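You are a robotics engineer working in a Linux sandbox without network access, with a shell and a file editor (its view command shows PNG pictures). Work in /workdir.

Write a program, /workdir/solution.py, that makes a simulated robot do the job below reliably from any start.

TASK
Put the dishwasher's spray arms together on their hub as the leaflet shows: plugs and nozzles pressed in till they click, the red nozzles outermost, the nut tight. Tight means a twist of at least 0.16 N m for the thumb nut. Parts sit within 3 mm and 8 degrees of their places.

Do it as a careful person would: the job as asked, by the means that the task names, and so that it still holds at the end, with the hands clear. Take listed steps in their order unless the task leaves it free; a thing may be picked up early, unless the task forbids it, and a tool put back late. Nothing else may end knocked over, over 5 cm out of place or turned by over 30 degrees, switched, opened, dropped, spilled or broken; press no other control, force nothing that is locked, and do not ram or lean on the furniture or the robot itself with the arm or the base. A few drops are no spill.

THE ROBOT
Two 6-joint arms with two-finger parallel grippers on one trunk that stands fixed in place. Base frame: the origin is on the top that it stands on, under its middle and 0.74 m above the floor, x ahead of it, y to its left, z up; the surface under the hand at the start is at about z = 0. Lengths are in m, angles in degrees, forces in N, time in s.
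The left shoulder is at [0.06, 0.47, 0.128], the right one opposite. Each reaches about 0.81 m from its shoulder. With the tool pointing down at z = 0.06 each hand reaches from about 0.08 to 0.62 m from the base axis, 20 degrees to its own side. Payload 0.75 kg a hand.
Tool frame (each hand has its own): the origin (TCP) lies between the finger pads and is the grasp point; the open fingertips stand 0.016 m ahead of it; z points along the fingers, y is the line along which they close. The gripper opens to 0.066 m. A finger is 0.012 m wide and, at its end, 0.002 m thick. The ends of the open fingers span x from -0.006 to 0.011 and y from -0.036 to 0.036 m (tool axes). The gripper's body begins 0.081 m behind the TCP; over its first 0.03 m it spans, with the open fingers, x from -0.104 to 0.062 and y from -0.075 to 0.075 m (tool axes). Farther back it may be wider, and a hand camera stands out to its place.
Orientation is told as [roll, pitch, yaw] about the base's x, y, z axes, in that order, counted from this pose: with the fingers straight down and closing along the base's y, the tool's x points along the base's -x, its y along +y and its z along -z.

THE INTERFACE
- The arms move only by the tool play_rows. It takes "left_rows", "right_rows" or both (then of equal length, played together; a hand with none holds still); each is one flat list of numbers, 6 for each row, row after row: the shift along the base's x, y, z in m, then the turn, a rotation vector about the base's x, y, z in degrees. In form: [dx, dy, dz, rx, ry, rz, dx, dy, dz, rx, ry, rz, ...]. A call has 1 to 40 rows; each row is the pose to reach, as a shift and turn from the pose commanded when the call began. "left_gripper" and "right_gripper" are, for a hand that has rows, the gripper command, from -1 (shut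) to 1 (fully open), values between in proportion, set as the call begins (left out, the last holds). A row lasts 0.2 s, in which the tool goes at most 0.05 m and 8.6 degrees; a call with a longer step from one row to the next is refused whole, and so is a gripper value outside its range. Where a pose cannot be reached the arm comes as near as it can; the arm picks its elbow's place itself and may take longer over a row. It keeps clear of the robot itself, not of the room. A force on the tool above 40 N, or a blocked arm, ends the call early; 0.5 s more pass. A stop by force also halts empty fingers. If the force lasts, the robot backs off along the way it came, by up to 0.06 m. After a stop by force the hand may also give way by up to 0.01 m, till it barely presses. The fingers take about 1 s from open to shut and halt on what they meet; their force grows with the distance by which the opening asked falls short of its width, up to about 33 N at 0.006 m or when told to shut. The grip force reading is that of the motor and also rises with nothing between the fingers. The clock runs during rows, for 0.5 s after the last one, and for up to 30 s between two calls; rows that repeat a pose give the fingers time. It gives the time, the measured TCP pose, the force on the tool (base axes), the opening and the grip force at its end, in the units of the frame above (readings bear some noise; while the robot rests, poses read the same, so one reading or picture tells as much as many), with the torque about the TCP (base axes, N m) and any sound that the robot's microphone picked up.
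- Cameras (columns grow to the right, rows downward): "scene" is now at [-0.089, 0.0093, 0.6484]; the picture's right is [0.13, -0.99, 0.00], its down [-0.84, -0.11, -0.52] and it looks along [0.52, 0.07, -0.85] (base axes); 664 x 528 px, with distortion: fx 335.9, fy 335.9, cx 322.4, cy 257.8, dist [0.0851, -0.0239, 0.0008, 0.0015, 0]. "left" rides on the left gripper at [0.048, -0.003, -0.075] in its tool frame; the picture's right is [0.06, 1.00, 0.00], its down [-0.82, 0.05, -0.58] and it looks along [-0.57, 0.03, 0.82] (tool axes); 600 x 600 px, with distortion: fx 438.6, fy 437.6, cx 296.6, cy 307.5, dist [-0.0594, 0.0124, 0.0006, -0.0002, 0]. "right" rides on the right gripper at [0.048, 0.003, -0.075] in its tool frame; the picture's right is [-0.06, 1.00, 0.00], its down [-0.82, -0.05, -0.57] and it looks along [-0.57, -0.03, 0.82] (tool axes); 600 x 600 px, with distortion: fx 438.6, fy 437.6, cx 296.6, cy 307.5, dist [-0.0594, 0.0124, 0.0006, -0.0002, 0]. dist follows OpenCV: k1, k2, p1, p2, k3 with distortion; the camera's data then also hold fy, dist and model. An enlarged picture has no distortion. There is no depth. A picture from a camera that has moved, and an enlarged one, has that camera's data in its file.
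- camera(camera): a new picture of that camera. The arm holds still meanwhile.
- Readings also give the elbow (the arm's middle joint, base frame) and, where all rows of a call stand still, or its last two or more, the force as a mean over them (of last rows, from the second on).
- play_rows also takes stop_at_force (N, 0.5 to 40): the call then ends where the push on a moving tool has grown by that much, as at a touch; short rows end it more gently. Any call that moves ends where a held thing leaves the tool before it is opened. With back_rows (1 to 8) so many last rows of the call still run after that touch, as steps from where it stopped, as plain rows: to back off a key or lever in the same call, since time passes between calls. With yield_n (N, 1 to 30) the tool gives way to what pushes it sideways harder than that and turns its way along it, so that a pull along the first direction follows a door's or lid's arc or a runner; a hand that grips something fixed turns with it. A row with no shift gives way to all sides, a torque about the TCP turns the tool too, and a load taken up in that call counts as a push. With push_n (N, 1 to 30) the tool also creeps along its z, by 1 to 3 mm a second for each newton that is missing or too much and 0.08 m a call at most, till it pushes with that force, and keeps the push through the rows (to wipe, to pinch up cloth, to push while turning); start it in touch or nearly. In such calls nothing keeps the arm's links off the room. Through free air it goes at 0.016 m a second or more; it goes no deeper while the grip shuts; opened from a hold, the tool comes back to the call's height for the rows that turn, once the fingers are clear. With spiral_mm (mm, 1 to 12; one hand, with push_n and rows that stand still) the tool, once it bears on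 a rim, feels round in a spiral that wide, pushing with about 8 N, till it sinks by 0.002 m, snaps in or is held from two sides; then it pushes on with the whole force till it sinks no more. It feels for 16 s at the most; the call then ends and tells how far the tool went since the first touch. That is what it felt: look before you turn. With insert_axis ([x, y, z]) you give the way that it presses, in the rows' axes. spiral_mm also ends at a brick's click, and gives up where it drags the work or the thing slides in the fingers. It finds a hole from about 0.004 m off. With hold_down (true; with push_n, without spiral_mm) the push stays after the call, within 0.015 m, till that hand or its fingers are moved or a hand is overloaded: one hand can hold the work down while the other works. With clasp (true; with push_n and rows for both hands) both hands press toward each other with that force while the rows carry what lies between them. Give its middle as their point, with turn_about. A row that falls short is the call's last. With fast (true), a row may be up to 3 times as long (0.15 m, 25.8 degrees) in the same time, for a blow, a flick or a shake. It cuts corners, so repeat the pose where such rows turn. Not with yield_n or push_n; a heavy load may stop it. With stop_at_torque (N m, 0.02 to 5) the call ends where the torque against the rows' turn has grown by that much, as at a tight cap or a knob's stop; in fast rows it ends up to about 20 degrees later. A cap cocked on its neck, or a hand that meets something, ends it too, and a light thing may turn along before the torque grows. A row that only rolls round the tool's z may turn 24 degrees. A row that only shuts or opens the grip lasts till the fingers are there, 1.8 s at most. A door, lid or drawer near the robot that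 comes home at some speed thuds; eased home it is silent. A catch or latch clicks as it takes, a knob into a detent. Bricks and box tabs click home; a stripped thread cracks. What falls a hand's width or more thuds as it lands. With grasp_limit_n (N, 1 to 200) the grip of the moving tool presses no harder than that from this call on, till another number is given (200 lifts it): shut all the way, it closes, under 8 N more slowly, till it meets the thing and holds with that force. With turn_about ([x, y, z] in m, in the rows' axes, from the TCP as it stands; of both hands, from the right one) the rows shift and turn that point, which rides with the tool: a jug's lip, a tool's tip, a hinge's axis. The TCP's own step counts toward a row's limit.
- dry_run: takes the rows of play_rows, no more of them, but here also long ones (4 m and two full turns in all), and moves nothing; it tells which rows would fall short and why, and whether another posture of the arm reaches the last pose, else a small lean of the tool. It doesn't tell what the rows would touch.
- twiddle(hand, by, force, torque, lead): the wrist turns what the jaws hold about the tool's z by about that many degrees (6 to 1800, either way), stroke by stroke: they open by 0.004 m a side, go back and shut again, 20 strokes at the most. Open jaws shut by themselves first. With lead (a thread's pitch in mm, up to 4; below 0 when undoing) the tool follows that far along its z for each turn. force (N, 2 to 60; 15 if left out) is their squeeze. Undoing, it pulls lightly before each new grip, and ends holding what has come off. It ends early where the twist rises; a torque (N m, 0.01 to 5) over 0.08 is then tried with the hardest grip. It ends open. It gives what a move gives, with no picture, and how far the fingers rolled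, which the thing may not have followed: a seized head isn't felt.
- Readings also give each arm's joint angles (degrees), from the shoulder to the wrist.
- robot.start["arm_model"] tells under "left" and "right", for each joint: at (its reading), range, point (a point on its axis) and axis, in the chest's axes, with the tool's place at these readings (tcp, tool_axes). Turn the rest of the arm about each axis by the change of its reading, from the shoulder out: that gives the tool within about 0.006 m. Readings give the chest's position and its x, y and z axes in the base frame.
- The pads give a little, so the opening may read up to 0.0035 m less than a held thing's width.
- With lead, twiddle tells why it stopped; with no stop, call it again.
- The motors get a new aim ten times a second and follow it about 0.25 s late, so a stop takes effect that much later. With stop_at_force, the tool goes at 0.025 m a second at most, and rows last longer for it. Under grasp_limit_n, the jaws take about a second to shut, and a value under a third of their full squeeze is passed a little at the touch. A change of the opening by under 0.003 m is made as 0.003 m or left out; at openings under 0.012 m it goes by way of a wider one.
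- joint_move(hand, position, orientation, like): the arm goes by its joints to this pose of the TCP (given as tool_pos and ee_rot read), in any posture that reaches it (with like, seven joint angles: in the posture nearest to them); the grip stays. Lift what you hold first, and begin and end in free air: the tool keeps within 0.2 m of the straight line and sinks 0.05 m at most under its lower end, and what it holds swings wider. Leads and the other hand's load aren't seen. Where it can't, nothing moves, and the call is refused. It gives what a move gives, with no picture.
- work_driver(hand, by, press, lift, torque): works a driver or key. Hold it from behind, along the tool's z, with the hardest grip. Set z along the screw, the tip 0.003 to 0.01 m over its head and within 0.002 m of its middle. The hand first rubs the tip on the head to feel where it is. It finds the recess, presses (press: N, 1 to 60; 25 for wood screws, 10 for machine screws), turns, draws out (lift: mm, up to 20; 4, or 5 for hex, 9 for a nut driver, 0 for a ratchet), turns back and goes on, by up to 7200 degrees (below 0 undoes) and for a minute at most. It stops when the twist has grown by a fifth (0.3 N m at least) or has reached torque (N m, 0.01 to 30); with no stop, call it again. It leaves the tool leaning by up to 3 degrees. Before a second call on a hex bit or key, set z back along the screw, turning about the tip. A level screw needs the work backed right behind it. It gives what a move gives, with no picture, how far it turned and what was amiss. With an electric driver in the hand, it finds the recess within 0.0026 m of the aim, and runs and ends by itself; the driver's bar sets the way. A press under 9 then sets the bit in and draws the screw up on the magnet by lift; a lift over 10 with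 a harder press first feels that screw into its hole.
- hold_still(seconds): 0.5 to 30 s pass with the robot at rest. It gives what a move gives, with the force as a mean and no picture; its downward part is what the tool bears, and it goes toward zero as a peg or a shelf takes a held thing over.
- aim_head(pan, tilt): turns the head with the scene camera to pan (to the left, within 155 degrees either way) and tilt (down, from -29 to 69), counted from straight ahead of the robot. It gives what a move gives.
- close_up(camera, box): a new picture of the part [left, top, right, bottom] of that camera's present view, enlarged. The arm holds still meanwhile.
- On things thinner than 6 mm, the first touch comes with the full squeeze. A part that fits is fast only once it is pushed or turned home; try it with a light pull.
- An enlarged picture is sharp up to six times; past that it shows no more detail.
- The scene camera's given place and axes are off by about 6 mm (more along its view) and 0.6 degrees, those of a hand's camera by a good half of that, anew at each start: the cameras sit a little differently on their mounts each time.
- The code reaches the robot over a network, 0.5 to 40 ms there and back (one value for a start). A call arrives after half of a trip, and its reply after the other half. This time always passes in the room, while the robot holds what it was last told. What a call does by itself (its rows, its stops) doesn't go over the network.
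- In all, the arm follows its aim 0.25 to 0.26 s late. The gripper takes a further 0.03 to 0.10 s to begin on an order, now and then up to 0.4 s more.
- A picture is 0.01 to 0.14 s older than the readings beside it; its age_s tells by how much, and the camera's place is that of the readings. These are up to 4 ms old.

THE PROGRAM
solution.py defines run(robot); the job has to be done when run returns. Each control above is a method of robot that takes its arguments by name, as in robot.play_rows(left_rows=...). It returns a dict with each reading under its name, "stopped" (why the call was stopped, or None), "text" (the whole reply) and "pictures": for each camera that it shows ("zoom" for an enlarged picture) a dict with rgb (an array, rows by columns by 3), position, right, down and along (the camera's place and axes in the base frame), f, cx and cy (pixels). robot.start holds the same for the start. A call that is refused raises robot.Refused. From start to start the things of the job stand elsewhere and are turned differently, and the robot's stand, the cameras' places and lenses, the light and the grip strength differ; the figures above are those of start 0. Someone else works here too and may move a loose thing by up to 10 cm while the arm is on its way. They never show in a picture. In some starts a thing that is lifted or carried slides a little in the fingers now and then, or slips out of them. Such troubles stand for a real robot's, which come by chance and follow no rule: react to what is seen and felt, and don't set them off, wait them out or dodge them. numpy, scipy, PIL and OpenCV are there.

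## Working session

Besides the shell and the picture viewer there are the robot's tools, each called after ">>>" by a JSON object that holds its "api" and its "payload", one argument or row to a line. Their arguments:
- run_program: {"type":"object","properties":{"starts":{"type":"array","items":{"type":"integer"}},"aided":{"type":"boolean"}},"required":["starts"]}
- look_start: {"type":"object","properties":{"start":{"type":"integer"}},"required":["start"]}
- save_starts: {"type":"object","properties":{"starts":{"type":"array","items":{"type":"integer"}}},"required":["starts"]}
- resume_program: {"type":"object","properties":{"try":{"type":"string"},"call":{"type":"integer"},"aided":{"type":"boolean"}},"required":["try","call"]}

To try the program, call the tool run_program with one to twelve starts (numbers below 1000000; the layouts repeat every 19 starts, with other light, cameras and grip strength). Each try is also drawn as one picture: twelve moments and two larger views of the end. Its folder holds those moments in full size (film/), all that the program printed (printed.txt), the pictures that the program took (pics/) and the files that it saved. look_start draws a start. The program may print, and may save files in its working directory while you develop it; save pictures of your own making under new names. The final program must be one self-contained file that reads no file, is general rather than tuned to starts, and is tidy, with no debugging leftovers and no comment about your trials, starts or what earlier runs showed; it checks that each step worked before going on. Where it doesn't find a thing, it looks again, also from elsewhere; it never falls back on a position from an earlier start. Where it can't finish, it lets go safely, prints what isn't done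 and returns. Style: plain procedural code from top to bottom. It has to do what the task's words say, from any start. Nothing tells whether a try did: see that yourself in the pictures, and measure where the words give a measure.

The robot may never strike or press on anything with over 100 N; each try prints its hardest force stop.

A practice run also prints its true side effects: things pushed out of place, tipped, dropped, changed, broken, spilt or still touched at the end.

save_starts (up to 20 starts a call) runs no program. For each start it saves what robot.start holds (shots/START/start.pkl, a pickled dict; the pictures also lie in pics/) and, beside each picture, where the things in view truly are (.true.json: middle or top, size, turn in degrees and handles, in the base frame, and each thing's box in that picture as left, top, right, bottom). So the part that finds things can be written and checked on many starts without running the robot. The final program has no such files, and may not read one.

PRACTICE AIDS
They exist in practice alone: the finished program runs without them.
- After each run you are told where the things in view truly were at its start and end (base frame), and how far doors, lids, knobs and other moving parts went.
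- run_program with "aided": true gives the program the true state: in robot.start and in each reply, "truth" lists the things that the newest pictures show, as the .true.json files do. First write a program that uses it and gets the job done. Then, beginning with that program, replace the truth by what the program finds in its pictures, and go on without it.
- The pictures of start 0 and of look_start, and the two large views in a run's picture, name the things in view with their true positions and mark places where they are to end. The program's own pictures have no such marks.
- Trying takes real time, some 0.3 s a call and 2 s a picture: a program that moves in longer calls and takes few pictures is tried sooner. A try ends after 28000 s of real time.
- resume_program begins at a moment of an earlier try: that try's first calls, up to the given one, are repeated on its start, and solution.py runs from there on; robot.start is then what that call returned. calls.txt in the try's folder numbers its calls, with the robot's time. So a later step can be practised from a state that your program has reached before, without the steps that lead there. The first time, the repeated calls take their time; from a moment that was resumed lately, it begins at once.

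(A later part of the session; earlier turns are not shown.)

```bash
cd /workdir/src; cat e_look.py f_plan.py
```

```text
# ---------------------------------------------------------------- finding the parts

ZONES = {"left": ((110, 60), (560, 580)), "middle": ((110, -250), (560, 250)), "right": ((110, -620), (560, -80))}
TRAY_FLOOR = 4.75


def photo(arm):
    picture = job["robot"].camera(camera=arm["name"])["pictures"][arm["name"]]
    return make_view(picture, camera_at(arm, arm["q"]))


def known_things(*but):
    return [thing for thing in things if thing["T"] is not None and all(thing is not other for other in but)]


def the(kind):
    return next(thing for thing in things if thing["kind"] == kind)


def shift_thing(thing, T):
    """Note a thing's new pose; what sits on it goes along."""
    for other in things:
        if other["base"] is thing:
            shift_thing(other, T @ inv(thing["T"]) @ other["T"])
    thing["T"] = T


def seat_of(thing):
    return the(thing["goes on"])["T"] @ thing["seat"]


def middle_of(thing):
    return apply(thing["T"], [0, 0, thing["shape"]["grip"]])


def past_fingers(view, arm):
    return covered(view, [apply(tool_at(arm), finger_corners(arm["width"], side)) for side in (1, -1)])


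def rides_on(thing, base):
    return bool(thing["base"]) and (thing["base"] is base or rides_on(thing["base"], base))


def view_for(view, thing):
    """A view of a thing with what is in the way: the things near it and those that ride on it.
    The heads of its finished plugs or nozzles count as its own edges."""
    near = [other for other in known_things(thing) if norm((middle_of(other) - middle_of(thing))[:2]) < 170]
    riders = [other for other in near if rides_on(other, thing)]
    return dict(view, others=[(other["shape"], other["T"]) for other in near if not rides_on(other, thing)],
                riders=[(other["shape"], inv(thing["T"]) @ other["T"]) for other in riders],
                heads=[(other["shape"]["head"], other["seat"]) for other in riders
                       if other["base"] is thing and other["done"] and "head" in other["shape"]])


def square_up():
    """Note the hub as upright and the finished parts as square on their seats. The spray arms keep their turn."""
    for thing in known_things():
        if thing["done"]:
            place = seat_of(thing)[:3, 3] if thing["base"] else thing["T"][:3, 3] * [1, 1, 0]
            shift_thing(thing, pose(place, turn(z=heading(thing["T"][:3, 0]))))


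def spun(T, shape, angles):
    """The pose turned about the upright line through the shape's middle."""
    middle = apply(T, [0, 0, shape["grip"]])
    return [pose(middle, turn(z=angle)) @ pose(-middle) @ T for angle in angles]


def tumbles_of(shape):
    """The other ways in which a small part can rest on the origin: on its side or on its head."""
    lying = pose((0, 0, shape["radius"]), turn(y=90)) @ pose((0, 0, -shape["grip"]))
    head_down = [] if shape.get("reversible") else [pose((0, 0, shape["height"]), turn(y=180))]
    return spun(lying, shape, range(0, 360, 15)) + head_down


def lowest_point(shape, T):
    return T[2, 3] + min(0, shape["height"] * T[2, 2]) - shape["radius"] * norm(T[:2, 2])


def grounded(view, shape, T):
    """The pose slid along the line of sight until it rests on the tray or the table, whichever shows round it."""
    around = circle(shape["radius"] + 4, count=24) + apply(T, [0, 0, shape["grip"]]) * [1, 1, 0] + [0, 0, 3]
    pixels = project(view, around)
    seen = ~hidden_by(shape, apply(inv(T), around), apply(inv(T), view["T"][:3, 3]), 1) & (sample(view["free"], pixels) > 0)
    floor = TRAY_FLOOR * (sample(colour_mask(view, "blue"), pixels[seen]).sum() > 0.6 * seen.sum())
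    ray = apply(T, [0, 0, shape["grip"]]) - view["T"][:3, 3]
    return pose(ray / ray[2] * (floor - lowest_point(shape, T))) @ T


def best_match(view, shape, hits, spread, reaches):
    results = [dict(fit(view, shape, T, spread, reaches), guess=T, score=score) for score, T in hits]
    return max(results, key=lambda result: result["share"] + result["score"], default=dict(share=0.0, score=0.0))


def scan(view, thing, low, high):
    """The best match for a loose thing between these corners of the table, however it lies."""
    shape, others = thing["shape"], known_things(thing)
    if thing["kind"] == "hub":
        shape, others = shape["foot"] if the("ring")["base"] else shape, []
    view = covered(view, [apply(other["T"], solid) for other in others for solid in other["shape"]["solids"]])
    places = grid(low, high, shape["step"]) + [0, 0, 3]
    if "boss" in shape:
        hits = [hit for _, T in search(view, shape["boss"], [np.eye(4)], places, 4)
                for hit in search(view, shape, spun(T, shape, np.arange(-90, 90, 1.5)), grid((-2, -2), (2, 2), 2))]
    else:
        hits = search(view, shape, [np.eye(4)], places, 3)
        if thing["kind"] != "hub" and max([0] + [score for score, _ in hits]) < 0.33:
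            hits += search(view, shape, tumbles_of(shape), places, 3)
    match = best_match(view, shape, hits, [3, 3, 3, 2, 2, 2], (3, 2, 2))
    if match["share"] < 0.5 or match["score"] < 0.15:
        return 0, None
    return match["share"] + match["score"], grounded(view, shape, match["guess"])


def scene_views():
    """With the arms out of the way, enlarged pictures of the table's left, middle and right."""
    robot, views = job["robot"], {}
    for arm in arms.values():
        park(arm)
    picture = robot.camera(camera="scene")["pictures"]["scene"]
    whole = make_view(picture, camera_pose(picture))
    for name, (low, high) in ZONES.items():
        pixels = project(whole, np.array([[x, y, 20] for x, y in (low, high, (low[0], high[1]), (high[0], low[1]))]))
        box = np.clip([pixels.min(0), pixels.max(0)], 0, np.array(whole["free"].shape[::-1]) - 1)
        zoom = robot.close_up(camera="scene", box=box.ravel().astype(int).tolist())["pictures"]["zoom"]
        views[name] = make_view(zoom, camera_pose(zoom))
    return whole, views


def find_trays(view):
    """The outlines of the two biggest blue patches in the middle of the table, the right one first."""
    places = grid((130, -620), (580, 620), 4) + [0, 0, 8]
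    blue = sample(colour_mask(view, "tray"), project(view, places)).reshape(len(np.unique(places[:, 1])), -1)
    patches = cv2.findContours(cv2.morphologyEx(blue.astype(np.uint8), cv2.MORPH_OPEN, np.ones((2, 2))),
                               cv2.RETR_EXTERNAL, cv2.CHAIN_APPROX_SIMPLE)[0]
    boxes = [cv2.boxPoints(cv2.minAreaRect(patch)) * 4 + [130, -620] for patch in sorted(patches, key=cv2.contourArea)[-2:]]
    return sorted(boxes, key=lambda box: box[:, 1].mean())


def survey():
    """With the scene camera, find the hub, the turn of the spray arms on it, and the loose parts."""
    whole, views = scene_views()
    loose = [thing for thing in things[1:] if not thing["base"] and all(thing is not arm["held"] for arm in arms.values())]
    for thing in loose:
        thing["T"] = None
    for thing in sorted([the("hub"), *loose], key=lambda thing: list(SHAPES).index(thing["kind"])):
        found = scan(views[thing["shape"]["zone"]], thing, *ZONES[thing["shape"]["zone"]])
        if found[0] < 1.05 and thing["kind"] != "hub":
            found = max(found, scan(views["middle"], thing, *ZONES["middle"]), key=lambda pair: pair[0])
        note("survey", thing["kind"], found[0], *(() if found[1] is None else (apply(found[1], [0, 0, thing["shape"]["grip"]]), tilt_of(found[1]))))
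        if found[1] is not None:
            shift_thing(thing, found[1])
            thing["doubt"] = 8
        if thing["kind"] == "hub":
            find_turns(views["middle"])
    if "fixtures" not in job:
        job["trays"] = find_trays(whole)
        job["fixtures"] = fixtures(job["trays"])


def find_turns(view):
    """The spray arms spin on the spindle; find how those that are on it point."""
    above = []
    for thing in (the("narrow arm"), the("wide arm")):
        if thing["base"]:
            shape, place = thing["shape"], thing["base"]["T"][:3, 3] + thing["seat"][:3, 3]
            level = pose(place, turn(z=heading(thing["T"][:3, 0])))
            for _, T in search(dict(view, others=above), shape, spun(level, shape, np.arange(-90, 90, 1.5)), grid((-4, -4), (4, 4), 2)):
                note("turn", thing["kind"], wrap(heading(T[:3, 0]) - heading(thing["T"][:3, 0])), _)
                shift_thing(thing, pose(place, T[:3, :3]))
                thing["seat"] = inv(thing["base"]["T"]) @ thing["T"]
            above = [(shape, thing["T"])]


def hunt(thing):
    """Look all over the table for a missing thing with the hands' cameras, until it is found."""
    for arm in sorted(arms.values(), key=lambda arm: arm["name"] != thing["hand"]):
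        make_room_for(arm)
        for x, y in (200, 100), (380, 130), (200, 300), (400, 330), (330, 480):
            target = np.array([x, y * np.sign(arm["shoulder"][1]), 0])
            travel(arm, viewpoint(arm, target, 10, 0, 0, 15), opening=None if arm["held"] else FULL_OPENING)
            quality, T = scan(past_fingers(photo(arm), arm), thing, target[:2] - 160, target[:2] + 160)
            note("hunt", thing["kind"], target, quality, None if T is None else T[:3, 3])
            if quality > 1:
                shift_thing(thing, T)
                return


def sight(view, thing, window, spread, heights=(0,)):
    """Look for a thing within window of where it was and as it lay."""
    shape, T, view = thing["shape"], thing["T"], view_for(view, thing)
    if tilt_of(T) < 20:
        shape = shape.get("head", shape)
    angles = np.arange(-9, 9.1, 1.5) if "boss" in shape else (-12, 0, 12) if 45 < tilt_of(T) < 135 else (0,)
    rests = [raised(rest, height) for rest in spun(T, shape, angles) for height in heights]
    hits = search(view, shape, rests, grid((-window, -window), (window, window), shape["step"]), 4, 6)
    return best_match(view, shape, [(0, guess) for _, guess in [(0, T), *hits]], spread, (16, 12, 8, 5, 3, 2))


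# ---------------------------------------------------------------- learning where the hands truly are

ERROR_SPREAD = np.array([1, 0.7, 0.7, 2, 2, 2, 8, 8, 3, 4, 4, 4, 0.4, 0.4, 0.4])
HUB_VIEWS = [(10, 0, 0, 18), (25, 20, 60, 12), (10, -15, 105, 22), (35, 0, 0, 10), (25, -20, -60, 22), (10, 15, -105, 14)]
TRAY_VIEWS = [(5, -12, -70, 15), (-5, 0, 0, 15), (10, 12, 70, 15)]


def viewpoint(arm, target, lean, side, roll, below):
    """A pose well above the work that shows the camera the target, as near to these angles as the arm gets."""
    changes = [(share, extra) for share in (1, 0.7, 0.4, 0) for extra in range(-30, 25, 6)]
    for share, extra in sorted(changes, key=lambda change: abs(change[1]) - 50 * change[0]):
        axes = turn(z=bearing_of(arm, target)) @ turn(x=share * side) @ turn(y=-lean - extra) @ turn(z=share * roll) @ DOWN
        ray = axes @ turn(y=-below)[:, 2]
        T = pose(target - axes @ arm["mount"][:3, 3] - 290 * ray, axes)
        T = pose(ray * min((TRAVEL_HEIGHT + 15 - apply(T, TIP)[2]) / ray[2], 0)) @ T
        if pose_cost(arm, T, job["fixtures"], 0, 0) < NO_ROOM / 2:
            return T
    raise Trouble(f"the {arm['name']} hand cannot get a view of the work")


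def sighting(view, shape, match):
    """What a match says of the shape's pose as the camera sees it, and how firmly."""
    seen = inv(view["T"]) @ match["T"] @ pose((0, 0, shape["grip"]))
    noise = inv(match["weight"] + 1e-6 * np.eye(6)) + np.diag([0.15, 0.15, 0.15, 0.1, 0.1, 0.1]) ** 2
    noise[:3, :3] += np.outer(inv(seen)[:3, 3], inv(seen)[:3, 3]) * (0.1 / shape["radius"]) ** 2
    return inv(seen), np.linalg.cholesky(inv(noise)).T


def sight_fingers(view, arm):
    """Match the fingers, first to the outline of what is black and then to the picture itself."""
    shape, spread = finger_shape(arm["width"]), [4, 4, 4, 0.3, 0.3, 0.3]
    black = np.dstack([cv2.GaussianBlur(200 * (view["rgb"].max(2) < 70).astype(np.float32), (0, 0), 1)] * 3)
    rough = fit(dict(view, soft=black), shape, tool_at(arm), spread, (40, 30, 20, 12, 8, 5, 3))
    match = fit(view, shape, rough["T"], spread, (2, 2))
    return [sighting(view, shape, match)] if match["share"] > 0.8 else []


def solve_errors(arm, marks, looks, fingers):
    """Fit the arm's errors and the places of the marks to all sightings; gives each sighting's misfit."""
    def misfits(numbers):
        arm["error"] = numbers[:15]
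        for mark, (x, y, angle) in zip(marks, numbers[15:].reshape(-1, 3)):
            mark["T"] = pose((x, y, 0)) @ spun(mark["first"], mark["shape"], [angle])[0]
        middles = [mark["T"] @ pose((0, 0, mark["shape"]["grip"])) for mark in marks]
        rows = [firmness @ change_of(back @ inv(arm["mount"] @ nudge(numbers[9:15]))) for back, firmness in fingers]
        for q, sightings in looks:
            camera = inv(camera_at(arm, q))
            rows += [firmness @ change_of(back @ camera @ middles[k]) for k, back, firmness in sightings]
        return np.concatenate([*rows, numbers / spreads])

    spreads = np.r_[ERROR_SPREAD, np.ravel([(mark["doubt"], mark["doubt"], 5) for mark in marks])]
    start = np.r_[arm["error"], np.ravel([(*(middle_of(mark) - middle_of(dict(mark, T=mark["first"])))[:2], 0) for mark in marks])]
    result = least_squares(misfits, start, x_scale=spreads, loss="soft_l1", f_scale=2, ftol=1e-3, max_nfev=25)
    return norm(misfits(result.x)[:-len(spreads)].reshape(-1, 6), axis=1)


def calibrate(arm):
    """Look at the fingers, the hub and the arm's own tray from several sides and fit the arm's errors to that."""
    marks = [thing for thing in known_things() if thing["shape"]["zone"] in ("middle", arm["name"])]
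    for mark in marks:
        mark["first"] = mark["T"]
    looks, fingers, arm["error"] = [], [], np.zeros(15)
    for number, angles in enumerate(HUB_VIEWS + TRAY_VIEWS):
        wanted = [0] if number < len(HUB_VIEWS) else range(1, len(marks))
        target = np.mean([middle_of(marks[k]) for k in wanted], axis=0) + [0, 0, 20]
        travel(arm, viewpoint(arm, target, *angles), opening=FULL_OPENING if number < len(HUB_VIEWS) else 40)
        view = photo(arm)
        fingers += sight_fingers(view, arm)
        looks.append((arm["q"], []))
        for k in wanted:
            window, heights = (50, range(-32, 33, 8)) if number < 2 else (20, (-8, 0, 8))
            match = sight(past_fingers(view, arm), marks[k], window, [10, 10, 10, 3, 3, 3], heights)
            if match["share"] > 0.55 and match["count"] > 40:
                looks[-1][1].append((k, *sighting(view, marks[k]["shape"], match)))
            elif k == 0:
                raise Trouble("the hub is not where it was")
        misfits = solve_errors(arm, marks, looks, fingers)
    note("calibrated", arm["name"], arm["error"], misfits)
    agreed = misfits[len(fingers):] < 11
    if len(fingers) < 3 or agreed[:len(HUB_VIEWS)].sum() < len(HUB_VIEWS) - 1 or agreed.sum() < len(HUB_VIEWS) + 4:
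        raise Trouble(f"the {arm['name']} hand's views do not agree")
    for mark in marks:
        mark["doubt"] = 1
    arm["calibrated"] = True


# ---------------------------------------------------------------- choosing how to hold and where to go

BODY = np.array([[-104, -75, -200], [66, 75, -81]])
CAMERA = np.array([[25, -25, -100], [72, 25, -62]])
FINGER_TIP = np.array([[-1.7, 0], [8.4, 1.8]])
FINGER_ROOT = np.array([[-25, 0], [21, 31.5]])
LEANS = (0, 12, 24, 35, 44, 54, -12, -24, -36)
CAMERA_AXIS = np.array([-0.57, 0, 0.82])
NO_ROOM = 20


def corners_of(box):
    return np.array(np.meshgrid(*box.T)).reshape(3, -1).T


def fixtures(trays):
    """Points on the trays' rims and collars and on the robot's post and bases, and fences beyond the trays."""
    right, left = trays
    points = [along_line(np.r_[a, 12], np.r_[b, 12])[0] for tray in trays for a, b in zip(tray, np.roll(tray, 1, 0))]
    axes = turn(z=heading(right[1] - right[0]))
    collared = [thing for thing in known_things() if thing["hand"] == "right" and tilt_of(thing["T"]) < 20]
    rows = np.array([thing["T"][:3, 3] @ axes for thing in collared]).reshape(-1, 3)
    points += [circle(8, 11, 8) + axes @ [u, v, 0] for u in rows[:, 0] for v in rows[:, 1]]
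    for z in range(10, 330, 20):
        points.append(circle(50, z))
        points += [circle(100 if z < 40 else 70, z, 24) + arm["shoulder"] * [1, 1, 0] for arm in arms.values() if z < 180]
        points.append(grid((left[:, 0].max() + 30 + 0.3 * z, left[:, 1].min() - 40), (left[:, 0].max() + 30 + 0.3 * z, 600), 25) + [0, 0, z])
        for y in max(585, left[:, 1].max() + 30), min(-585, right[:, 1].min() - 180):
            points.append(grid((100, y), (600, y), 25) + [0, 0, z])
    for z in (20, 50, 80, 120):
        points.append(grid((330, right[:, 1].min() - 200), (600, right[:, 1].min() - 10 - 0.2 * z), 25) + [0, 0, z])
    return np.vstack(points)


def surroundings(places, *but):
    points = np.vstack([job["fixtures"], *[apply(thing["T"], thing["shape"]["points"][::2]) for thing in known_things(*but)]])
    return points[KDTree(np.atleast_2d(places)[:, :2]).query(points[:, :2])[0] < 260]


def gap_to(points, low, high):
    return norm(np.maximum(np.maximum(low - points, points - high), 0), axis=1).min(initial=100)


def pose_cost(arm, T, points, width, opening):
    """How awkward a pose of the tool is: out of easy reach, or tight among the points round it."""
    if not (reachable(arm, T) and reachable(arm, raised(T, TRAVEL_HEIGHT - apply(T, TIP)[2]), 28)):
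        return np.inf
    q, local = joints_for(arm, T), apply(inv(T), points)
    body = min(gap_to(local, *BODY), gap_to(local, *CAMERA), apply(T, corners_of(BODY))[:, 2].min() - TRAY_FLOOR)
    back = np.clip((TIP[2] - local[:, 2]) / 66, 0, 1)[:, None, None]
    low, high = (FINGER_TIP + (FINGER_ROOT - FINGER_TIP) * back + [[0, width / 2], [0, opening / 2]]).transpose(1, 0, 2)
    local[:, 1] = np.abs(local[:, 1])
    fingers = gap_to(local, np.c_[low, np.full(len(low), -81)], np.c_[high, np.full(len(low), TIP[2])])
    fingers = min(fingers, 2 + min(apply(T, finger_corners(opening, side))[:, 2].min() for side in (1, -1)))
    tight = 0.3 * max(4 - fingers, 0) ** 2 + 0.12 * max(14 - body, 0) ** 2
    awkward = abs(q[5]) / 90 + max(62 - q[2], 0) / 10 + max(45 - q[4], 0) / 15 + max(abs(q[3]) - 45, 0) / 15
    return tight + awkward + (1 + T[2, 2]) * 6 + abs(T[2, 1]) * 4


def widths_of(thing):
    """The width that the fingers close on, and how wide they open round it."""
    width = 2 * thing["shape"]["radius"]
    return width, min(width + (9 if width < 20 else 14), FULL_OPENING)


def grips(thing):
    """Poses of the tool in which its pads lie flat on the sides of a thing."""
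    shape, T = thing["shape"], thing["T"]
    low = T[2, 3] + shape["tips"] if tilt_of(T) < 45 else lowest_point(shape, T) + 2
    if 45 < tilt_of(T) < 135:
        ways = [(heading(T[:3, 2]) + yaw, lean, side) for yaw in (0, 180) for lean in LEANS for side in (0, 15, -15)]
    else:
        yaws = (0, 180) if "boss" in shape else range(0, 360, 15)
        ways = [(heading(T[:3, 0]) + yaw, lean, 0) for yaw in yaws for lean in LEANS]
    for yaw, lean, side in ways:
        axes = turn(z=yaw) @ turn(x=side) @ turn(y=-lean) @ DOWN
        room = middle_of(thing)[2] - low - abs(axes[2, :2]) @ [5, widths_of(thing)[1] / 2]
        depth = np.clip(room / -axes[2, 2], 1, 12)
        yield pose(middle_of(thing), axes) @ pose((0 if thing["kind"] == "nut" else -TIP[0], 0, depth - TIP[2]))


def seat_cost(thing, goal, tool):
    """A spray arm goes on across the right arm's line of reach, which brings both its ends within that reach.
    The nut needs an upright hand. A hand sees the most of a spray arm when its fingers close along it."""
    if "boss" in thing["shape"]:
        return (wrap(heading(goal[:3, 0]) - bearing_of(arms["right"], goal[:3, 3]) - 90, 180) / 12) ** 2
    if thing["kind"] == "nut" and tool[2, 2] > -0.997:
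        return np.inf
    return 4 * (1 - (tool[:3, 1] @ the(thing["goes on"])["T"][:3, 0]) ** 2) * (thing["goes on"] != "hub")


def best_goal(arm, thing, hold, goals):
    """Of goals, each a pose of the thing and a price (None on its seat), the best for this hold: its cost and pose."""
    best, points = (np.inf, None), surroundings(np.array([goal[:3, 3] for goal, _ in goals]), thing)
    for goal, price in goals:
        T = goal @ inv(hold)
        price = seat_cost(thing, goal, T) if price is None else price
        if price < best[0] and T[2, 2] < -0.5 and T[2, :3] @ CAMERA_AXIS < -0.3:
            best = min(best, (price + pose_cost(arm, T, points, *widths_of(thing)), goal), key=lambda pair: pair[0])
    return best


def best_grip(arm, thing, goals):
    """The best grip on a thing from which one of the goals can be reached: its cost, and its pose or None."""
    points = surroundings(middle_of(thing), thing)
    costed = sorted(((pose_cost(arm, T, points, *widths_of(thing)), T) for T in grips(thing)), key=lambda pair: pair[0])
    best, onward = (2 * NO_ROOM, None), {}
    for cost, T in costed:
        if cost >= min(best[0], NO_ROOM):
            break
        hold = inv(T) @ thing["T"]
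        slant = tuple(np.round(10 * hold[:3, 2])) + (round(hold[1, 1]) * ("boss" in thing["shape"]),)
        if slant not in onward:
            onward[slant] = best_goal(arm, thing, hold, goals)[0]
        if onward[slant] < NO_ROOM:
            best = min(best, (cost + onward[slant], T), key=lambda pair: pair[0])
    return best


def all_round(T, price):
    """Goals that leave a part's turn about its own axis free."""
    return [(T @ pose(axes=turn(z=angle)), price) for angle in range(0, 360, 15)]


def goals_for(thing):
    return all_round(seat_of(thing), None)


def clear_places(arm, thing):
    """The few roomiest places, on the table or a tray, within the arm's easy reach."""
    places = grid((140, -560), (460, 560), 10)
    places = places[np.abs(norm(places[:, :2] - arm["shoulder"][:2], axis=1) - 350) < 80]
    points = np.vstack([job["fixtures"], *[apply(other["T"], other["shape"]["points"]) for other in known_things(thing)]])
    room = KDTree(points[:, :2]).query(places[:, :2])[0]
    for place in places[peaks(room * (room > thing["shape"]["radius"] + 25), places, 72, 6)]:
        on_tray = any(cv2.pointPolygonTest(tray.astype(np.float32), place[:2], False) > 0 for tray in job["trays"])
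        yield place + [0, 0, TRAY_FLOOR * on_tray]


def rests_for(arm, thing):
    """The best ways to put a part down in the clear, priced by how easily it is taken to its seat from there."""
    if "boss" in thing["shape"]:
        return [(thing["came from"], 0)]
    priced = {True: [], False: []}
    for place in clear_places(arm, thing):
        for T in (np.eye(4), *tumbles_of(thing["shape"])[:24:2]):
            cost = best_grip(arm, dict(thing, T=pose(place) @ T), goals_for(thing))[0]
            priced[bool(tilt_of(T) < 20)].append((cost / 4, pose(place) @ T))
    upright, lying = (sorted(priced[key], key=lambda pair: pair[0]) for key in (True, False))
    topples = 6 * ("head" in thing["shape"])
    return [goal for price, T in [(price + topples, T) for price, T in upright[:2]] + lying[:10] for goal in all_round(T, price)]
```

```bash
cd /workdir/src; cat g_hands.py h_job.py x_dev.py x_main.py
```

```text
# ---------------------------------------------------------------- picking and placing

SLIDES = [(x, 0, z, 0, angle, 0) for angle in (0, 12, -12) for z in (0, 4, -4) for x in (0, 4, -4)]


def check_grip(arm):
    thing = arm["held"]
    if thing and abs(arm["width"] - arm["closed_on"]) > 4:
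        arm["held"] = None
        raise Trouble(f"the {thing['kind']} slipped out of the fingers")


def look(arm):
    """A picture from a hand. What the hand holds may have slid, so it is measured in that picture."""
    view, thing = past_fingers(photo(arm), arm), arm["held"]
    if thing:
        check_grip(arm)
        tool, best = tool_at(arm), dict(share=0.0)
        thing["T"] = tool @ arm["hold"]
        own_view = view_for(view, thing)
        for slide in SLIDES:
            match = fit(own_view, thing["shape"], tool @ nudge(slide) @ arm["hold"], [2] * 6, (12, 8, 5, 3, 2))
            best = match if match["share"] > best["share"] + 0.03 else best
            if best["share"] > 0.7:
                break
        if best["share"] < 0.5:
            raise Trouble(f"the {thing['kind']} cannot be made out between the fingers")
        note("hold", change_of(inv(tool) @ best["T"] @ inv(arm["hold"])), best["share"], best["count"], slide)
        thing["T"], arm["hold"] = best["T"], inv(tool) @ best["T"]
    return view


def spot(view, thing, window=15):
    """Find a resting thing in a hand's picture near where it was. A spray arm on the hub may have rocked."""
    square_up()
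    rocks = bool(thing["base"])
    match = sight(view, thing, window, [5, 5, 1.5, 1, 1.5, 3] if rocks else [5, 5, 1, 0.5, 0.5, 3])
    note("spot", thing["kind"], (match.get("T", thing["T"]) - thing["T"])[:3, 3], change_of(match.get("T", thing["T"]) @ inv(thing["T"]))[3:], match["share"], match.get("count"))
    if match["share"] < 0.55 or match["count"] < 30:
        raise Trouble(f"the {thing['kind']} is not where it was")
    if rocks:
        shift_thing(thing["base"], pose((match["T"] - thing["T"])[:3, 3] * [1, 1, 0]) @ thing["base"]["T"])
    shift_thing(thing, match["T"])


def follow(view, thing):
    """Keep track of a thing that was just seen and may now be mostly hidden."""
    match = fit(view_for(view, thing), thing["shape"], thing["T"], [1.5, 1.5, 2, 0.6, 0.6, 2], (20, 12, 8, 5, 3, 2))
    note("follow", thing["kind"], (match["T"] - thing["T"])[:3, 3], change_of(match["T"] @ inv(thing["T"]))[3:], match["share"], match["count"])
    if match["share"] > 0.6:
        shift_thing(thing, match["T"])


def dipped(arm, q, depth, point):
    """The joints with the shoulder alone turned, so far that this point of the tool sinks by depth."""
    return q - np.eye(6)[1] * depth / jacobian(arm, q, point)[2, 1]


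def miss_of(arm, goal, point, gap=0):
    """How far to the side and above its goal a point of the tool gets by sinking through the gap."""
    above = (apply(tool_at(arm), point) - apply(goal, point))[2]
    q = dipped(arm, arm["q"], above * (gap > 0), point)
    return norm((apply(tool_at(arm, q), point) - apply(goal, point))[:2]), above - gap


def settle(arm, goal, within, point=TIP, gap=0):
    """Move until the readings put this point of the tool at its goal, or in line with it a gap above."""
    hover = tool_at(arm, dipped(arm, joints_for(arm, goal), -gap, point))
    for attempt in range(10):
        move(arm, hover, stride=10, point=point)
        aside, above = miss_of(arm, goal, point, gap)
        if aside < within + 0.04 * attempt and abs(above) < 1 + 0.25 * gap + 0.1 * attempt:
            break
    note("settle", attempt, aside, above)


def backed_off(T, distance):
    """A grip's pose drawn back, halfway between its own line and the steepest way that its fingers allow."""
    way = np.array([0, 0, 1]) - T[2, 1] * T[:3, 1] - T[:3, 2]
    return pose(distance * way / norm(way)) @ T


def relax(arm):
    """Stop pushing, without moving."""
    drive(arm, [arm["q"]] * 2, touching=True)


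def take(arm, thing, grip):
    """Pick a thing up with this grip, looking at it twice on the way down."""
    hold = inv(grip) @ thing["T"]
    width, opening = widths_of(thing)
    make_room_for(arm)
    travel(arm, backed_off(grip, 60), opening=min(opening + 25, FULL_OPENING))
    spot(look(arm), thing, 25)
    move(arm, backed_off(thing["T"] @ inv(hold), 24), stride=25)
    spot(look(arm), thing, 8)
    grip = thing["T"] @ inv(hold)
    move(arm, backed_off(grip, 16), opening=opening)
    settle(arm, grip, 1)
    set_fingers(arm, 0)
    note("width", arm["width"], width, apply(inv(grip) @ tool_at(arm), TIP) - TIP)
    if not -4.5 < arm["width"] - width < 2:
        set_fingers(arm, opening)
        raise Trouble(f"the fingers did not close on the {thing['kind']}")
    hold = inv(tool_at(arm)) @ thing["T"]
    hold[1, 3] -= apply(hold, [0, 0, thing["shape"]["grip"]])[1]
    arm.update(held=thing, hold=hold, closed_on=arm["width"])
    thing.update({"hand": arm["name"], "came from": thing["T"]})
    move(arm, raised(tool_at(arm), 30), stride=10)
    check_grip(arm)


def let_go(arm, push=0):
    """Open the fingers, after pressing what they hold home with up to this force."""
    thing = arm["held"]
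    thing["T"], arm["held"] = tool_at(arm) @ arm["hold"], None
    if push:
        press(arm, push)
    relax(arm)
    set_fingers(arm, widths_of(thing)[1])


def bear_down(arm, path, push):
    """Follow a path of joint angles and bear down at its end with this force."""
    forces = [0] * len(path) + [push / 3, 2 * push / 3, push, push]
    return drive(arm, path + [path[-1]] * 4, push=np.outer(forces, [0, 0, -1]), touching=True)


def dip(arm, depth, push, point=TIP):
    """Sink by the shoulder alone, so that friction keeps the other joints where they were lined up."""
    depths = np.linspace(0, depth, int(depth / 2.5) + 2)[1:]
    return bear_down(arm, [dipped(arm, arm["q"], depth, point) for depth in depths], push)


def press(arm, most):
    """Push straight down, harder and harder until something clicks, and ease off again."""
    start, job["clicked"] = tool_at(arm), False
    for push in range(8, most + 1, 4):
        q = joints_for(arm, raised(start, max((tool_at(arm) - start)[2, 3], -12)))
        reply = drive(arm, [q] * 4, push=np.outer(push + np.array([-3, -1.5, 0, 0]), [0, 0, -1]), touching=True)
        note("press", push, apply(tool_at(arm), TIP) - apply(start, TIP), reply[arm["name"] + "_contact_force"], arm["width"])
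        if job["clicked"] or norm(reply[arm["name"] + "_contact_force"]) > 0.85 * most:
            break
    drive(arm, [q] * 4, push=np.outer(push * np.array([0.6, 0.3, 0, 0]), [0, 0, -1]), touching=True)


def foot_of(arm):
    """Where in the tool the held part's origin is."""
    return arm["hold"][:3, 3]


def choose_goal(arm, goals):
    cost, goal = best_goal(arm, arm["held"], arm["hold"], goals)
    if cost >= NO_ROOM:
        raise Trouble(f"there is no way to put the {arm['held']['kind']} in place as it is held")
    return goal


def set_down(arm, rests):
    """Put the held part down in one of these ways."""
    goal = choose_goal(arm, rests)
    travel(arm, raised(goal, 20) @ inv(arm["hold"]))
    with suppress(Trouble):
        look(arm)
    if arm["held"]:
        settle(arm, goal @ inv(arm["hold"]), 1.5, gap=4)
        dip(arm, 6, 1.5)
        thing = arm["held"]
        let_go(arm)
        thing["T"] = pose((thing["T"] - goal)[:3, 3] * [1, 1, 0]) @ goal
        move(arm, backed_off(tool_at(arm), 30), stride=10)


def fetch(thing):
    """Pick a part up so that it can be put on its seat. One that lies awkwardly is first put down another way."""
    for _ in range(3):
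        for arm in sorted(arms.values(), key=lambda arm: arm["name"] != thing["hand"]):
            cost, grip = best_grip(arm, thing, goals_for(thing))
            note("grip", thing["kind"], arm["name"], cost, None if grip is None else (180 - tilt_of(grip), joints_for(arm, grip)))
            if grip is not None:
                take(arm, thing, grip)
                return arm
        arm = arms[thing["hand"]]
        rests = [] if "boss" in thing["shape"] else rests_for(arm, thing)
        note("rests", np.array([rest[1] for rest in rests[::24]]))
        grip = best_grip(arm, thing, rests)[1] if rests else None
        if grip is None:
            break
        take(arm, thing, grip)
        set_down(arm, rests)
    raise Trouble(f"there is no way to take the {thing['kind']} as it lies")


def entry_of(thing):
    return thing["shape"].get("entry", SPINDLE_TOP - thing["seat"][2, 3])


def height_over_seat(thing):
    return (inv(seat_of(thing)) @ thing["T"])[2, 3]


def rocking(thing):
    """How far a spray arm sinks at a part's seat as it rocks on the spindle under a push."""
    return 0.05 * abs(thing["seat"][0, 3])


def in_hole(view, thing):
    """Whether the stem of the held plug or nozzle is in its hole, seen while its push rocks the spray arm."""
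    base, side = the(thing["goes on"]), np.sign(thing["seat"][0, 3])
    view, edge = view_for(view, base), pose((16 * side, 0, 0))
    rocked = [edge @ pose(axes=turn(y=rock * side, z=spin)) @ inv(edge) for spin in (0, 3, -3) for rock in (3, 0)]
    matches = [fit(view, base["shape"], base["T"] @ T, [1.5, 1.5, 2, 1, 1.5, 2], (20, 12, 8, 5, 3, 2)) for T in rocked]
    best = max(matches, key=lambda match: match["share"])
    foot = (inv(best["T"] @ thing["seat"]) @ thing["T"])[:3, 3]
    note("in hole", thing["kind"], int(thing["seat"][0, 3]), thing["seat"][:3, :3] @ foot, change_of(inv(base["T"]) @ best["T"]), best["share"], best["count"])
    return best["share"] > 0.6 and norm(foot[:2]) < 1.5 and foot[2] < entry_of(thing) - 1.2


def peeking(arm, T, target, way):
    """The pose shifted on the level until the camera sees the target this way (in the tool's axes)."""
    eye, ray = apply(T, arm["mount"][:3, 3]), T[:3, :3] @ way
    return pose(target - eye - ray * (target - eye)[2] / ray[2]) @ T


def line_up(arm):
    """Look past the held part at its seat, then bring it in line with that, just short of the entry."""
    thing, hub = arm["held"], the("hub")
    base, entry, hides_base = the(thing["goes on"]), entry_of(thing), "boss" in thing["shape"]
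    thing["seat"] = inv(base["T"]) @ choose_goal(arm, goals_for(thing))

    def tool_over_seat(height):
        return raised(seat_of(thing), entry + height) @ inv(arm["hold"])

    ways = [(-0.3, 0.5, 1), (-0.3, -0.5, 1)] if hides_base else [(-0.2, 0, 1), (-0.3, 0, 1)]
    peeks = [peeking(arm, tool_over_seat(26), apply(tool_over_seat(0), foot_of(arm)), way) for way in ways]
    points = surroundings(base["T"][:3, 3], thing)
    travel(arm, min(peeks, key=lambda T: pose_cost(arm, T, points, 0, 0) // 2))
    view = look(arm)
    spot(view, hub if thing["kind"] == "nut" else base)
    if thing["kind"] == "nut":
        spot(view, base)
        thing["seat"][:2, 3] = apply(inv(base["T"]) @ hub["T"], [0, 0, SPINDLE_TOP])[:2]
        note("nut seat", thing["seat"][:3, 3])
    move(arm, tool_over_seat(20 if hides_base else 12), stride=15)
    for attempt in range(7):
        settle(arm, tool_over_seat(0), 1 if hides_base else 0.5, foot_of(arm), 4)
        view = look(arm)
        if not hides_base:
            follow(view, base)
        aside, above = miss_of(arm, tool_over_seat(0), foot_of(arm), 4)
        note("lined up", aside, above)
        if aside < (1.4 if hides_base else 0.8) + 0.1 * attempt and abs(above) < 3:
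            return
    raise Trouble(f"the {thing['kind']} could not be lined up")


def inspect(arm, thing, find_base=spot):
    """Look at a part that was let go on its base; gives how high it stands over its seat."""
    view, shape = look(arm), thing["shape"].get("head", thing["shape"])
    find_base(view, thing["base"])
    view, seat = view_for(view, thing), seat_of(thing)
    matches = [fit(view, shape, raised(seat, height), [0.7, 0.7, 2, 2, 2, 3]) for height in range(0, 10, 3)]
    best = max(matches, key=lambda match: match["share"])
    note("inspect", thing["kind"], change_of(inv(seat) @ best["T"]), best["share"], best["count"])
    if best["share"] < 0.5 or tilt_of(inv(seat) @ best["T"]) > 8:
        raise Trouble(f"the {thing['kind']} is not on its seat")
    thing["T"] = best["T"]
    return height_over_seat(thing)


# ---------------------------------------------------------------- the job

TRIES = 8
STROKE = 160
SNUG, TIGHT = 0.09, 0.25


def place_for_hub(hub):
    """The nearest place to slide the hub to where both hands work on it with ease."""
    here = hub["T"][:3, 3]
    points = surroundings(here, *[thing for thing in things if thing["base"] or thing is hub])
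    points = points[points[:, 2] < 40, :2]
    least = min(norm(points - here[:2], axis=1).min() - 1, 85)
    best = (np.inf, here)
    for place in [here * [1, 1, 0], *grid((250, -160), (340, 100), 10)]:
        way = np.linspace(here[:2], place[:2], 8)
        reach = {name: norm(place[:2] - arm["shoulder"][:2]) for name, arm in arms.items()}
        cost = max(reach["right"] - 485, 0) + max(reach["left"] - 560, 0) + 0.15 * norm(place - here)
        if cost < best[0] and norm(points - way[:, None], axis=2).min() > least:
            best = (cost, place)
    return best[1]


def spindle_grips(arm, hub, way):
    """Grips low on the bare spindle, each with its cost for dragging the hub this way."""
    low = max([49] + [thing["T"][2, 3] + thing["shape"]["height"] for thing in things if thing["base"] is hub])
    points = surroundings(hub["T"][:3, 3] + way, hub)
    for yaw in range(0, 360, 15) if low < 112 else ():
        for lean in (15, 25, 35):
            T = tool_pose(hub["T"][:3, 3] + [0, 0, low + 14], yaw, lean) @ pose((0, 0, 6))
            cost = sum(pose_cost(arm, pose(shift) @ T, points, 14, 40) for shift in (0 * way, way))
            yield cost + 8 * (1 - (T[:3, 1] @ way / norm(way)) ** 2), arm, T


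def centre_hub():
    """If the hub stands awkwardly, take it by its spindle and drag it to a better place."""
    hub = the("hub")
    place = place_for_hub(hub)
    way = (place - hub["T"][:3, 3]) * [1, 1, 0]
    free = [arm for arm in arms.values() if arm["calibrated"] and not arm["held"] and norm(way) > 15]
    options = [option for arm in free for option in spindle_grips(arm, hub, way) if option[0] < 2 * NO_ROOM]
    if not options:
        return
    _, arm, grip = min(options, key=lambda option: option[0])
    hold = inv(grip) @ hub["T"]
    make_room_for(arm)
    travel(arm, raised(grip, 175 - apply(grip, TIP)[2]), opening=FULL_OPENING)
    spot(look(arm), hub, 20)
    move(arm, hub["T"] @ inv(hold), stride=25, opening=40)
    set_fingers(arm, 0)
    note("spindle", arm["name"], arm["width"], way)
    if not 9 < arm["width"] < 17:
        raise Trouble("the fingers did not close on the spindle")
    goal, hold, drag = tool_at(arm), inv(tool_at(arm)) @ hub["T"], np.zeros(3)
    for _ in range(8):
        way = (place - (tool_at(arm) @ hold)[:3, 3]) * [1, 1, 0]
        if norm(way) < 8:
            break
        step = way * min(0.8, 60 / norm(way))
        path = [joints_for(arm, T) for T in between(arm, goal, pose(step) @ goal, 6)]
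        drags = np.linspace(drag, 3 * way / norm(way), len(path))
        drive(arm, path, push=drags, touching=True)
        goal, drag = pose(step) @ goal, drags[-1]
    relax(arm)
    shift_thing(hub, pose(((tool_at(arm) @ hold) - hub["T"])[:3, 3] * [1, 1, 0]) @ hub["T"])
    set_fingers(arm, FULL_OPENING)
    move(arm, raised(tool_at(arm), TRAVEL_HEIGHT - apply(tool_at(arm), TIP)[2]))
    spot(look(arm), hub, 20)


def start_in(arm):
    """Start the held part in its hole or on the spindle, and see that it has not caught on a rim."""
    thing = arm["held"]
    catches_at = thing["shape"].get("entry", SPINDLE_STEP - thing["seat"][2, 3])
    for _ in range(7):
        line_up(arm)
        hover, job["clicked"] = tool_at(arm), False
        dip(arm, height_over_seat(thing) - catches_at + rocking(thing) + 4, 0, foot_of(arm))
        dip(arm, 4 if "entry" in thing["shape"] else 8, 3, foot_of(arm))
        if job["clicked"]:
            return
        view = look(arm)
        if "head" in thing["shape"]:
            if in_hole(view, thing):
                return
        else:
            if "boss" not in thing["shape"]:
                follow(view, the(thing["goes on"]))
            note("started", (inv(seat_of(thing)) @ thing["T"])[:3, 3], catches_at)
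            if height_over_seat(thing) < catches_at - (4 if "entry" in thing["shape"] else 7):
                return
        move(arm, raised(hover, 6), stride=8)
    raise Trouble(f"the {thing['kind']} does not go onto its seat")


def slide_down(arm):
    """Lower the held part along the spindle to its seat, in stages that show if it hangs."""
    thing = arm["held"]
    goal = seat_of(thing) @ inv(arm["hold"])
    for stage in (*range(int(height_over_seat(thing)) - 22, 5, -22), 0):
        path = [joints_for(arm, T) for T in between(arm, tool_at(arm), raised(goal, stage), 10)]
        bear_down(arm, path, 3) if stage == 0 else drive(arm, path, touching=True)
        check_grip(arm)
        note("stage", stage, (tool_at(arm) - goal)[:3, 3])
        if (tool_at(arm) - goal)[2, 3] > stage + 7:
            raise Trouble(f"the {thing['kind']} hangs on the spindle")


def check_seat(arm, thing):
    travel(arm, viewpoint(arm, middle_of(thing), 20, 0, 0, 15), opening=FULL_OPENING)
    if abs(inspect(arm, thing)) > 4:
        raise Trouble(f"the {thing['kind']} is not down on its seat")


def press_home(arm, thing):
    """Check a plug or nozzle. If it has not clicked home yet, press on its head with the shut fingers."""
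    def head():
        return pose(apply(thing["T"], [0, 0, thing["shape"]["height"]]))

    points = surroundings(middle_of(thing), thing)
    ways = [tool_pose((0, 0, 0), yaw, lean) @ pose((-4 * np.sign(lean), 0, 0)) for yaw in range(0, 360, 15) for lean in (0, 12, 24)]
    way = min(ways, key=lambda way: pose_cost(arm, head() @ way, points, 0, 0) + seat_cost(thing, head(), way))
    travel(arm, raised(head() @ way, 25), opening=40)
    if inspect(arm, thing) < 2.8 and job["clicked"]:
        return
    move(arm, raised(head() @ way, 12), opening=0)
    settle(arm, head() @ way, 0.7, gap=4)
    dip(arm, 4 + rocking(thing), 3)
    press(arm, 36)
    move(arm, raised(head() @ way, 25), stride=15, opening=40)
    if inspect(arm, thing) > (2.8 if job["clicked"] else 1.8):
        raise Trouble(f"the {thing['kind']} did not click home")


def tighten(arm, nut):
    """Screw the nut down stroke by stroke: quickly while it is far from its seat, then feeling for the twist."""
    def upright_over_nut():
        T = pose(nut["T"][:3, 3] + [0, 0, 4.5 + TIP[2]], DOWN)
        return T @ pose(axes=turn(z=joints_for(arm, T)[5] - arm["q"][5]))

    travel(arm, raised(upright_over_nut(), 35), opening=46)
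    inspect(arm, nut)
    move(arm, raised(upright_over_nut(), 10), stride=15)
    free, twist, snug_steps = [], 0, 0
    for _ in range(14):
        roll(arm, arm["q"][5] - STROKE)
        left = inspect(arm, nut, follow)
        settle(arm, upright_over_nut(), 0.7, np.zeros(3))
        set_fingers(arm, 0)
        if not 29 < arm["width"] < 36:
            raise Trouble("the fingers did not close on the nut")
        dip(arm, 0.5, 2)
        while arm["q"][5] > 2 - STROKE and twist < TIGHT and snug_steps < 12:
            felt = roll(arm, min(3 if twist > SNUG else 12 if left < 3.5 else 110, arm["q"][5] + STROKE))
            free += [felt] if len(free) < 5 else []
            twist = felt - min(np.median(free), 0.15)
            snug_steps = snug_steps + 1 if twist > SNUG else 0
            if twist > 0.06 or left > 3.5: note("twist", arm["q"][5], felt, twist, arm["width"])
        set_fingers(arm, 46)
        if twist >= TIGHT or snug_steps >= 12:
            break
    move(arm, raised(tool_at(arm), 35), stride=12)
    if inspect(arm, nut) > 2.5 or twist < 0.2:
        raise Trouble("the nut is not tight")


def fit_part(thing):
    """Take a part from wherever it is now to the end of its step in the leaflet."""
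    arm = arms[thing["hand"]]
    if thing["T"] is None:
        hunt(thing)
    if thing["T"] is None:
        thing.update(base=the(thing["goes on"]), T=seat_of(thing))
    if not thing["base"]:
        arm = arm if arm["held"] else fetch(thing)
        make_room_for(arm)
        start_in(arm)
        if "entry" not in thing["shape"]:
            slide_down(arm)
        thing["base"] = the(thing["goes on"])
        pressing = "head" in thing["shape"] and not job["clicked"] and tilt_of(tool_at(arm)) > 160
        let_go(arm, 28 * pressing)
        move(arm, backed_off(tool_at(arm), 25), stride=12)
    make_room_for(arm)
    finish = tighten if thing["kind"] == "nut" else press_home if "head" in thing["shape"] else check_seat
    finish(arm, thing)
    thing["done"], job["clicked"] = True, False


def calibrate_next_arm():
    arm = min((arm for arm in arms.values() if not arm["calibrated"]),
              key=lambda arm: norm(arm["shoulder"] - the("hub")["T"][:3, 3]))
    make_room_for(arm)
    calibrate(arm)


def clear_hands(afresh):
    """After trouble, open empty fingers and draw both hands back. To start the step afresh,
    also put down what they hold and stop trusting that its part is on its seat."""
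    for arm in arms.values():
        with suppress(Trouble):
            check_grip(arm)
        if not arm["held"] and arm["width"] < 55:
            set_fingers(arm, arm["width"] + 10)
        if arm["aim"] is None:
            take_command(arm)
        park(arm)
    for arm in arms.values():
        if arm["held"] and afresh:
            set_down(arm, rests_for(arm, arm["held"]))
            park(arm)
    for thing in things:
        if thing["base"] and not thing["done"]:
            thing.update(T=seat_of(thing), base=None if afresh else thing["base"])


def persist(step, *arguments):
    """Do a step. When it goes wrong, clear the hands, look over the table anew and try again."""
    for attempt in range(TRIES):
        try:
            if attempt or "fixtures" not in job:
                clear_hands(afresh=attempt % 2 == 0)
                survey()
            if the("hub")["T"] is None:
                hunt(the("hub"))
            if the("hub")["T"] is None:
                raise Trouble("the hub is nowhere to be seen")
            centre_hub()
            return step(*arguments)
        except Trouble as trouble:
            print(f"Trying again, as {trouble}.")
            checkpoint("trouble")
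    raise Trouble("the tries are used up")


def set_up(robot):
    job.clear()
    job.update(robot=robot, clicked=False)
    arms.update({name: set_up_arm(name, robot.start) for name in ("left", "right")})
    take_readings(robot.start)
    things[:] = [{"kind": kind, "shape": SHAPES[kind], "hand": SHAPES[kind]["zone"], "goes on": base,
                  "seat": pose((x, 0, z)), "T": None, "base": None, "done": base is None, "doubt": 8}
                 for kind, base, x, z in [("hub", None, 0, 0), *LEAFLET]]
    robot.aim_head(pan=0, tilt=56)


def run(robot):
    set_up(robot)
    try:
        while not all(arm["calibrated"] for arm in arms.values()):
            persist(calibrate_next_arm)
            checkpoint("calibrated")
        for thing in things:
            if not thing["done"]:
                persist(fit_part, thing)
                checkpoint(thing["kind"])
    except Trouble as trouble:
        print(f"Giving up: {trouble}.")
    for _ in range(3):
        with suppress(Trouble):
            clear_hands(afresh=True)
            break
    undone = [thing["kind"] for thing in things if not thing["done"]]
    print("Not fitted: " + ", ".join(undone) if undone else "The spray arms are put together.")


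# ---- development only
import pickle, time, os
np.set_printoptions(precision=2, suppress=True, linewidth=200)
NOTES = [None]
def note(*a):
    print('   ', *([f'[{job["robot"].n}]'] if NOTES[0] else []), *[round(x, 2) if isinstance(x, float) else x for x in a], file=NOTES[0], flush=True)
def dump_state():
    idx = lambda t: None if t is None else [k for k, o in enumerate(things) if o is t][0]
    return pickle.dumps(({n: dict(a, held=idx(a['held'])) for n, a in arms.items()}, [{k: idx(v) if k == 'base' else v for k, v in t.items() if k != 'shape'} for t in things], {k: v for k, v in job.items() if k != 'robot'}))
def load_state(b):
    A, T, J = pickle.loads(b); things[:] = [dict(t, shape=SHAPES[t['kind']]) for t in T]; job.update(J)
    for t in things: t['base'] = None if t.get('base') is None else things[t['base']]
    arms.update({n: dict(a, held=None if a['held'] is None else things[a['held']]) for n, a in A.items()})
class Spy:
    def __init__(s, robot):
        s.r = robot; s.start = robot.start; s.Refused = robot.Refused; s.n = 0; s.t0 = time.time(); s.t = robot.start.get('t'); s.truth = robot.start.get('truth'); s.log = []
    def __getattr__(s, name):
        def call(**kw):
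            r = getattr(s.r, name)(**kw); s.n += 1; s.t = r.get('t', s.t)
            if r.get('truth'): s.truth = r['truth']
            d = {k: v for k, v in r.items() if k != 'pictures'}
            if r.get('pictures'):
                d['pictures'] = {}
                for c, p in r['pictures'].items():
                    d['pictures'][c] = {k: v for k, v in p.items() if k != 'rgb'}
                    cv2.imwrite(f'c{s.n:04d}.png', p['rgb'][:, :, ::-1], [cv2.IMWRITE_PNG_COMPRESSION, 1])
            s.log.append(dict(n=s.n, call=name, kw=kw, reply=d, tag=job.get('tag'), state=dump_state() if r.get('pictures') else None))
            if r.get('stopped'): print(f'  [{s.n}] STOP', r['stopped'])
            snd = [l for l in r.get('text', '').split('\n') if 'sound' in l.lower() or 'heard' in l.lower()]
            if snd: note(snd)
            return r
        return call
    def save(s):
        st = {k: v for k, v in s.start.items() if k != 'pictures'}; st['pictures'] = {c: {k: v for k, v in p.items() if k != 'rgb'} for c, p in s.start.get('pictures', {}).items()}
        pickle.dump((st, s.log), open('log.pkl', 'wb'))
        print('calls', s.n, 'sim', s.t, 'real', round(time.time() - s.t0))

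def checkpoint(name):
    r = job['robot']; job['t'] = r.t; job['n'] = r.n + job.get('n0', 0); open(f'cp_{job["n"]:04d}.pkl', 'wb').write(dump_state()); note(f'== {name}: call {job["n"]} t {r.t}')
def restore(robot):
    """on a resumed try, load the checkpoint whose joint readings match"""
    import glob
    if robot.start['t'] < 1: return None
    for f in sorted(glob.glob('/workdir/runs/*/cp_*.pkl'), key=os.path.getmtime, reverse=True):
        A = pickle.load(open(f, 'rb'))[0]
        if all(np.abs(inverse(a, read_pose(robot.start, n)) - a['q']).max() < 0.25 for n, a in A.items()) and abs(pickle.load(open(f, 'rb'))[2].get('t', -9) - robot.start['t']) < 3:
            load_state(open(f, 'rb').read()); job['robot'] = robot; job['n0'] = job['n']; print('restored', f); return os.path.basename(f)[3:-4]
    raise Exception('no checkpoint')
_run, _set_up, _print = run, set_up, print
def set_up(robot):
    if not restore(robot): _set_up(robot)
def print(*a, **k):
    _print(*a, **k)
    if not k: _print(*a, file=NOTES[0], flush=True)
def run(robot):
    robot = Spy(robot); NOTES[0] = open('notes.txt', 'w')
    try: _run(robot)
    finally: robot.save()
```

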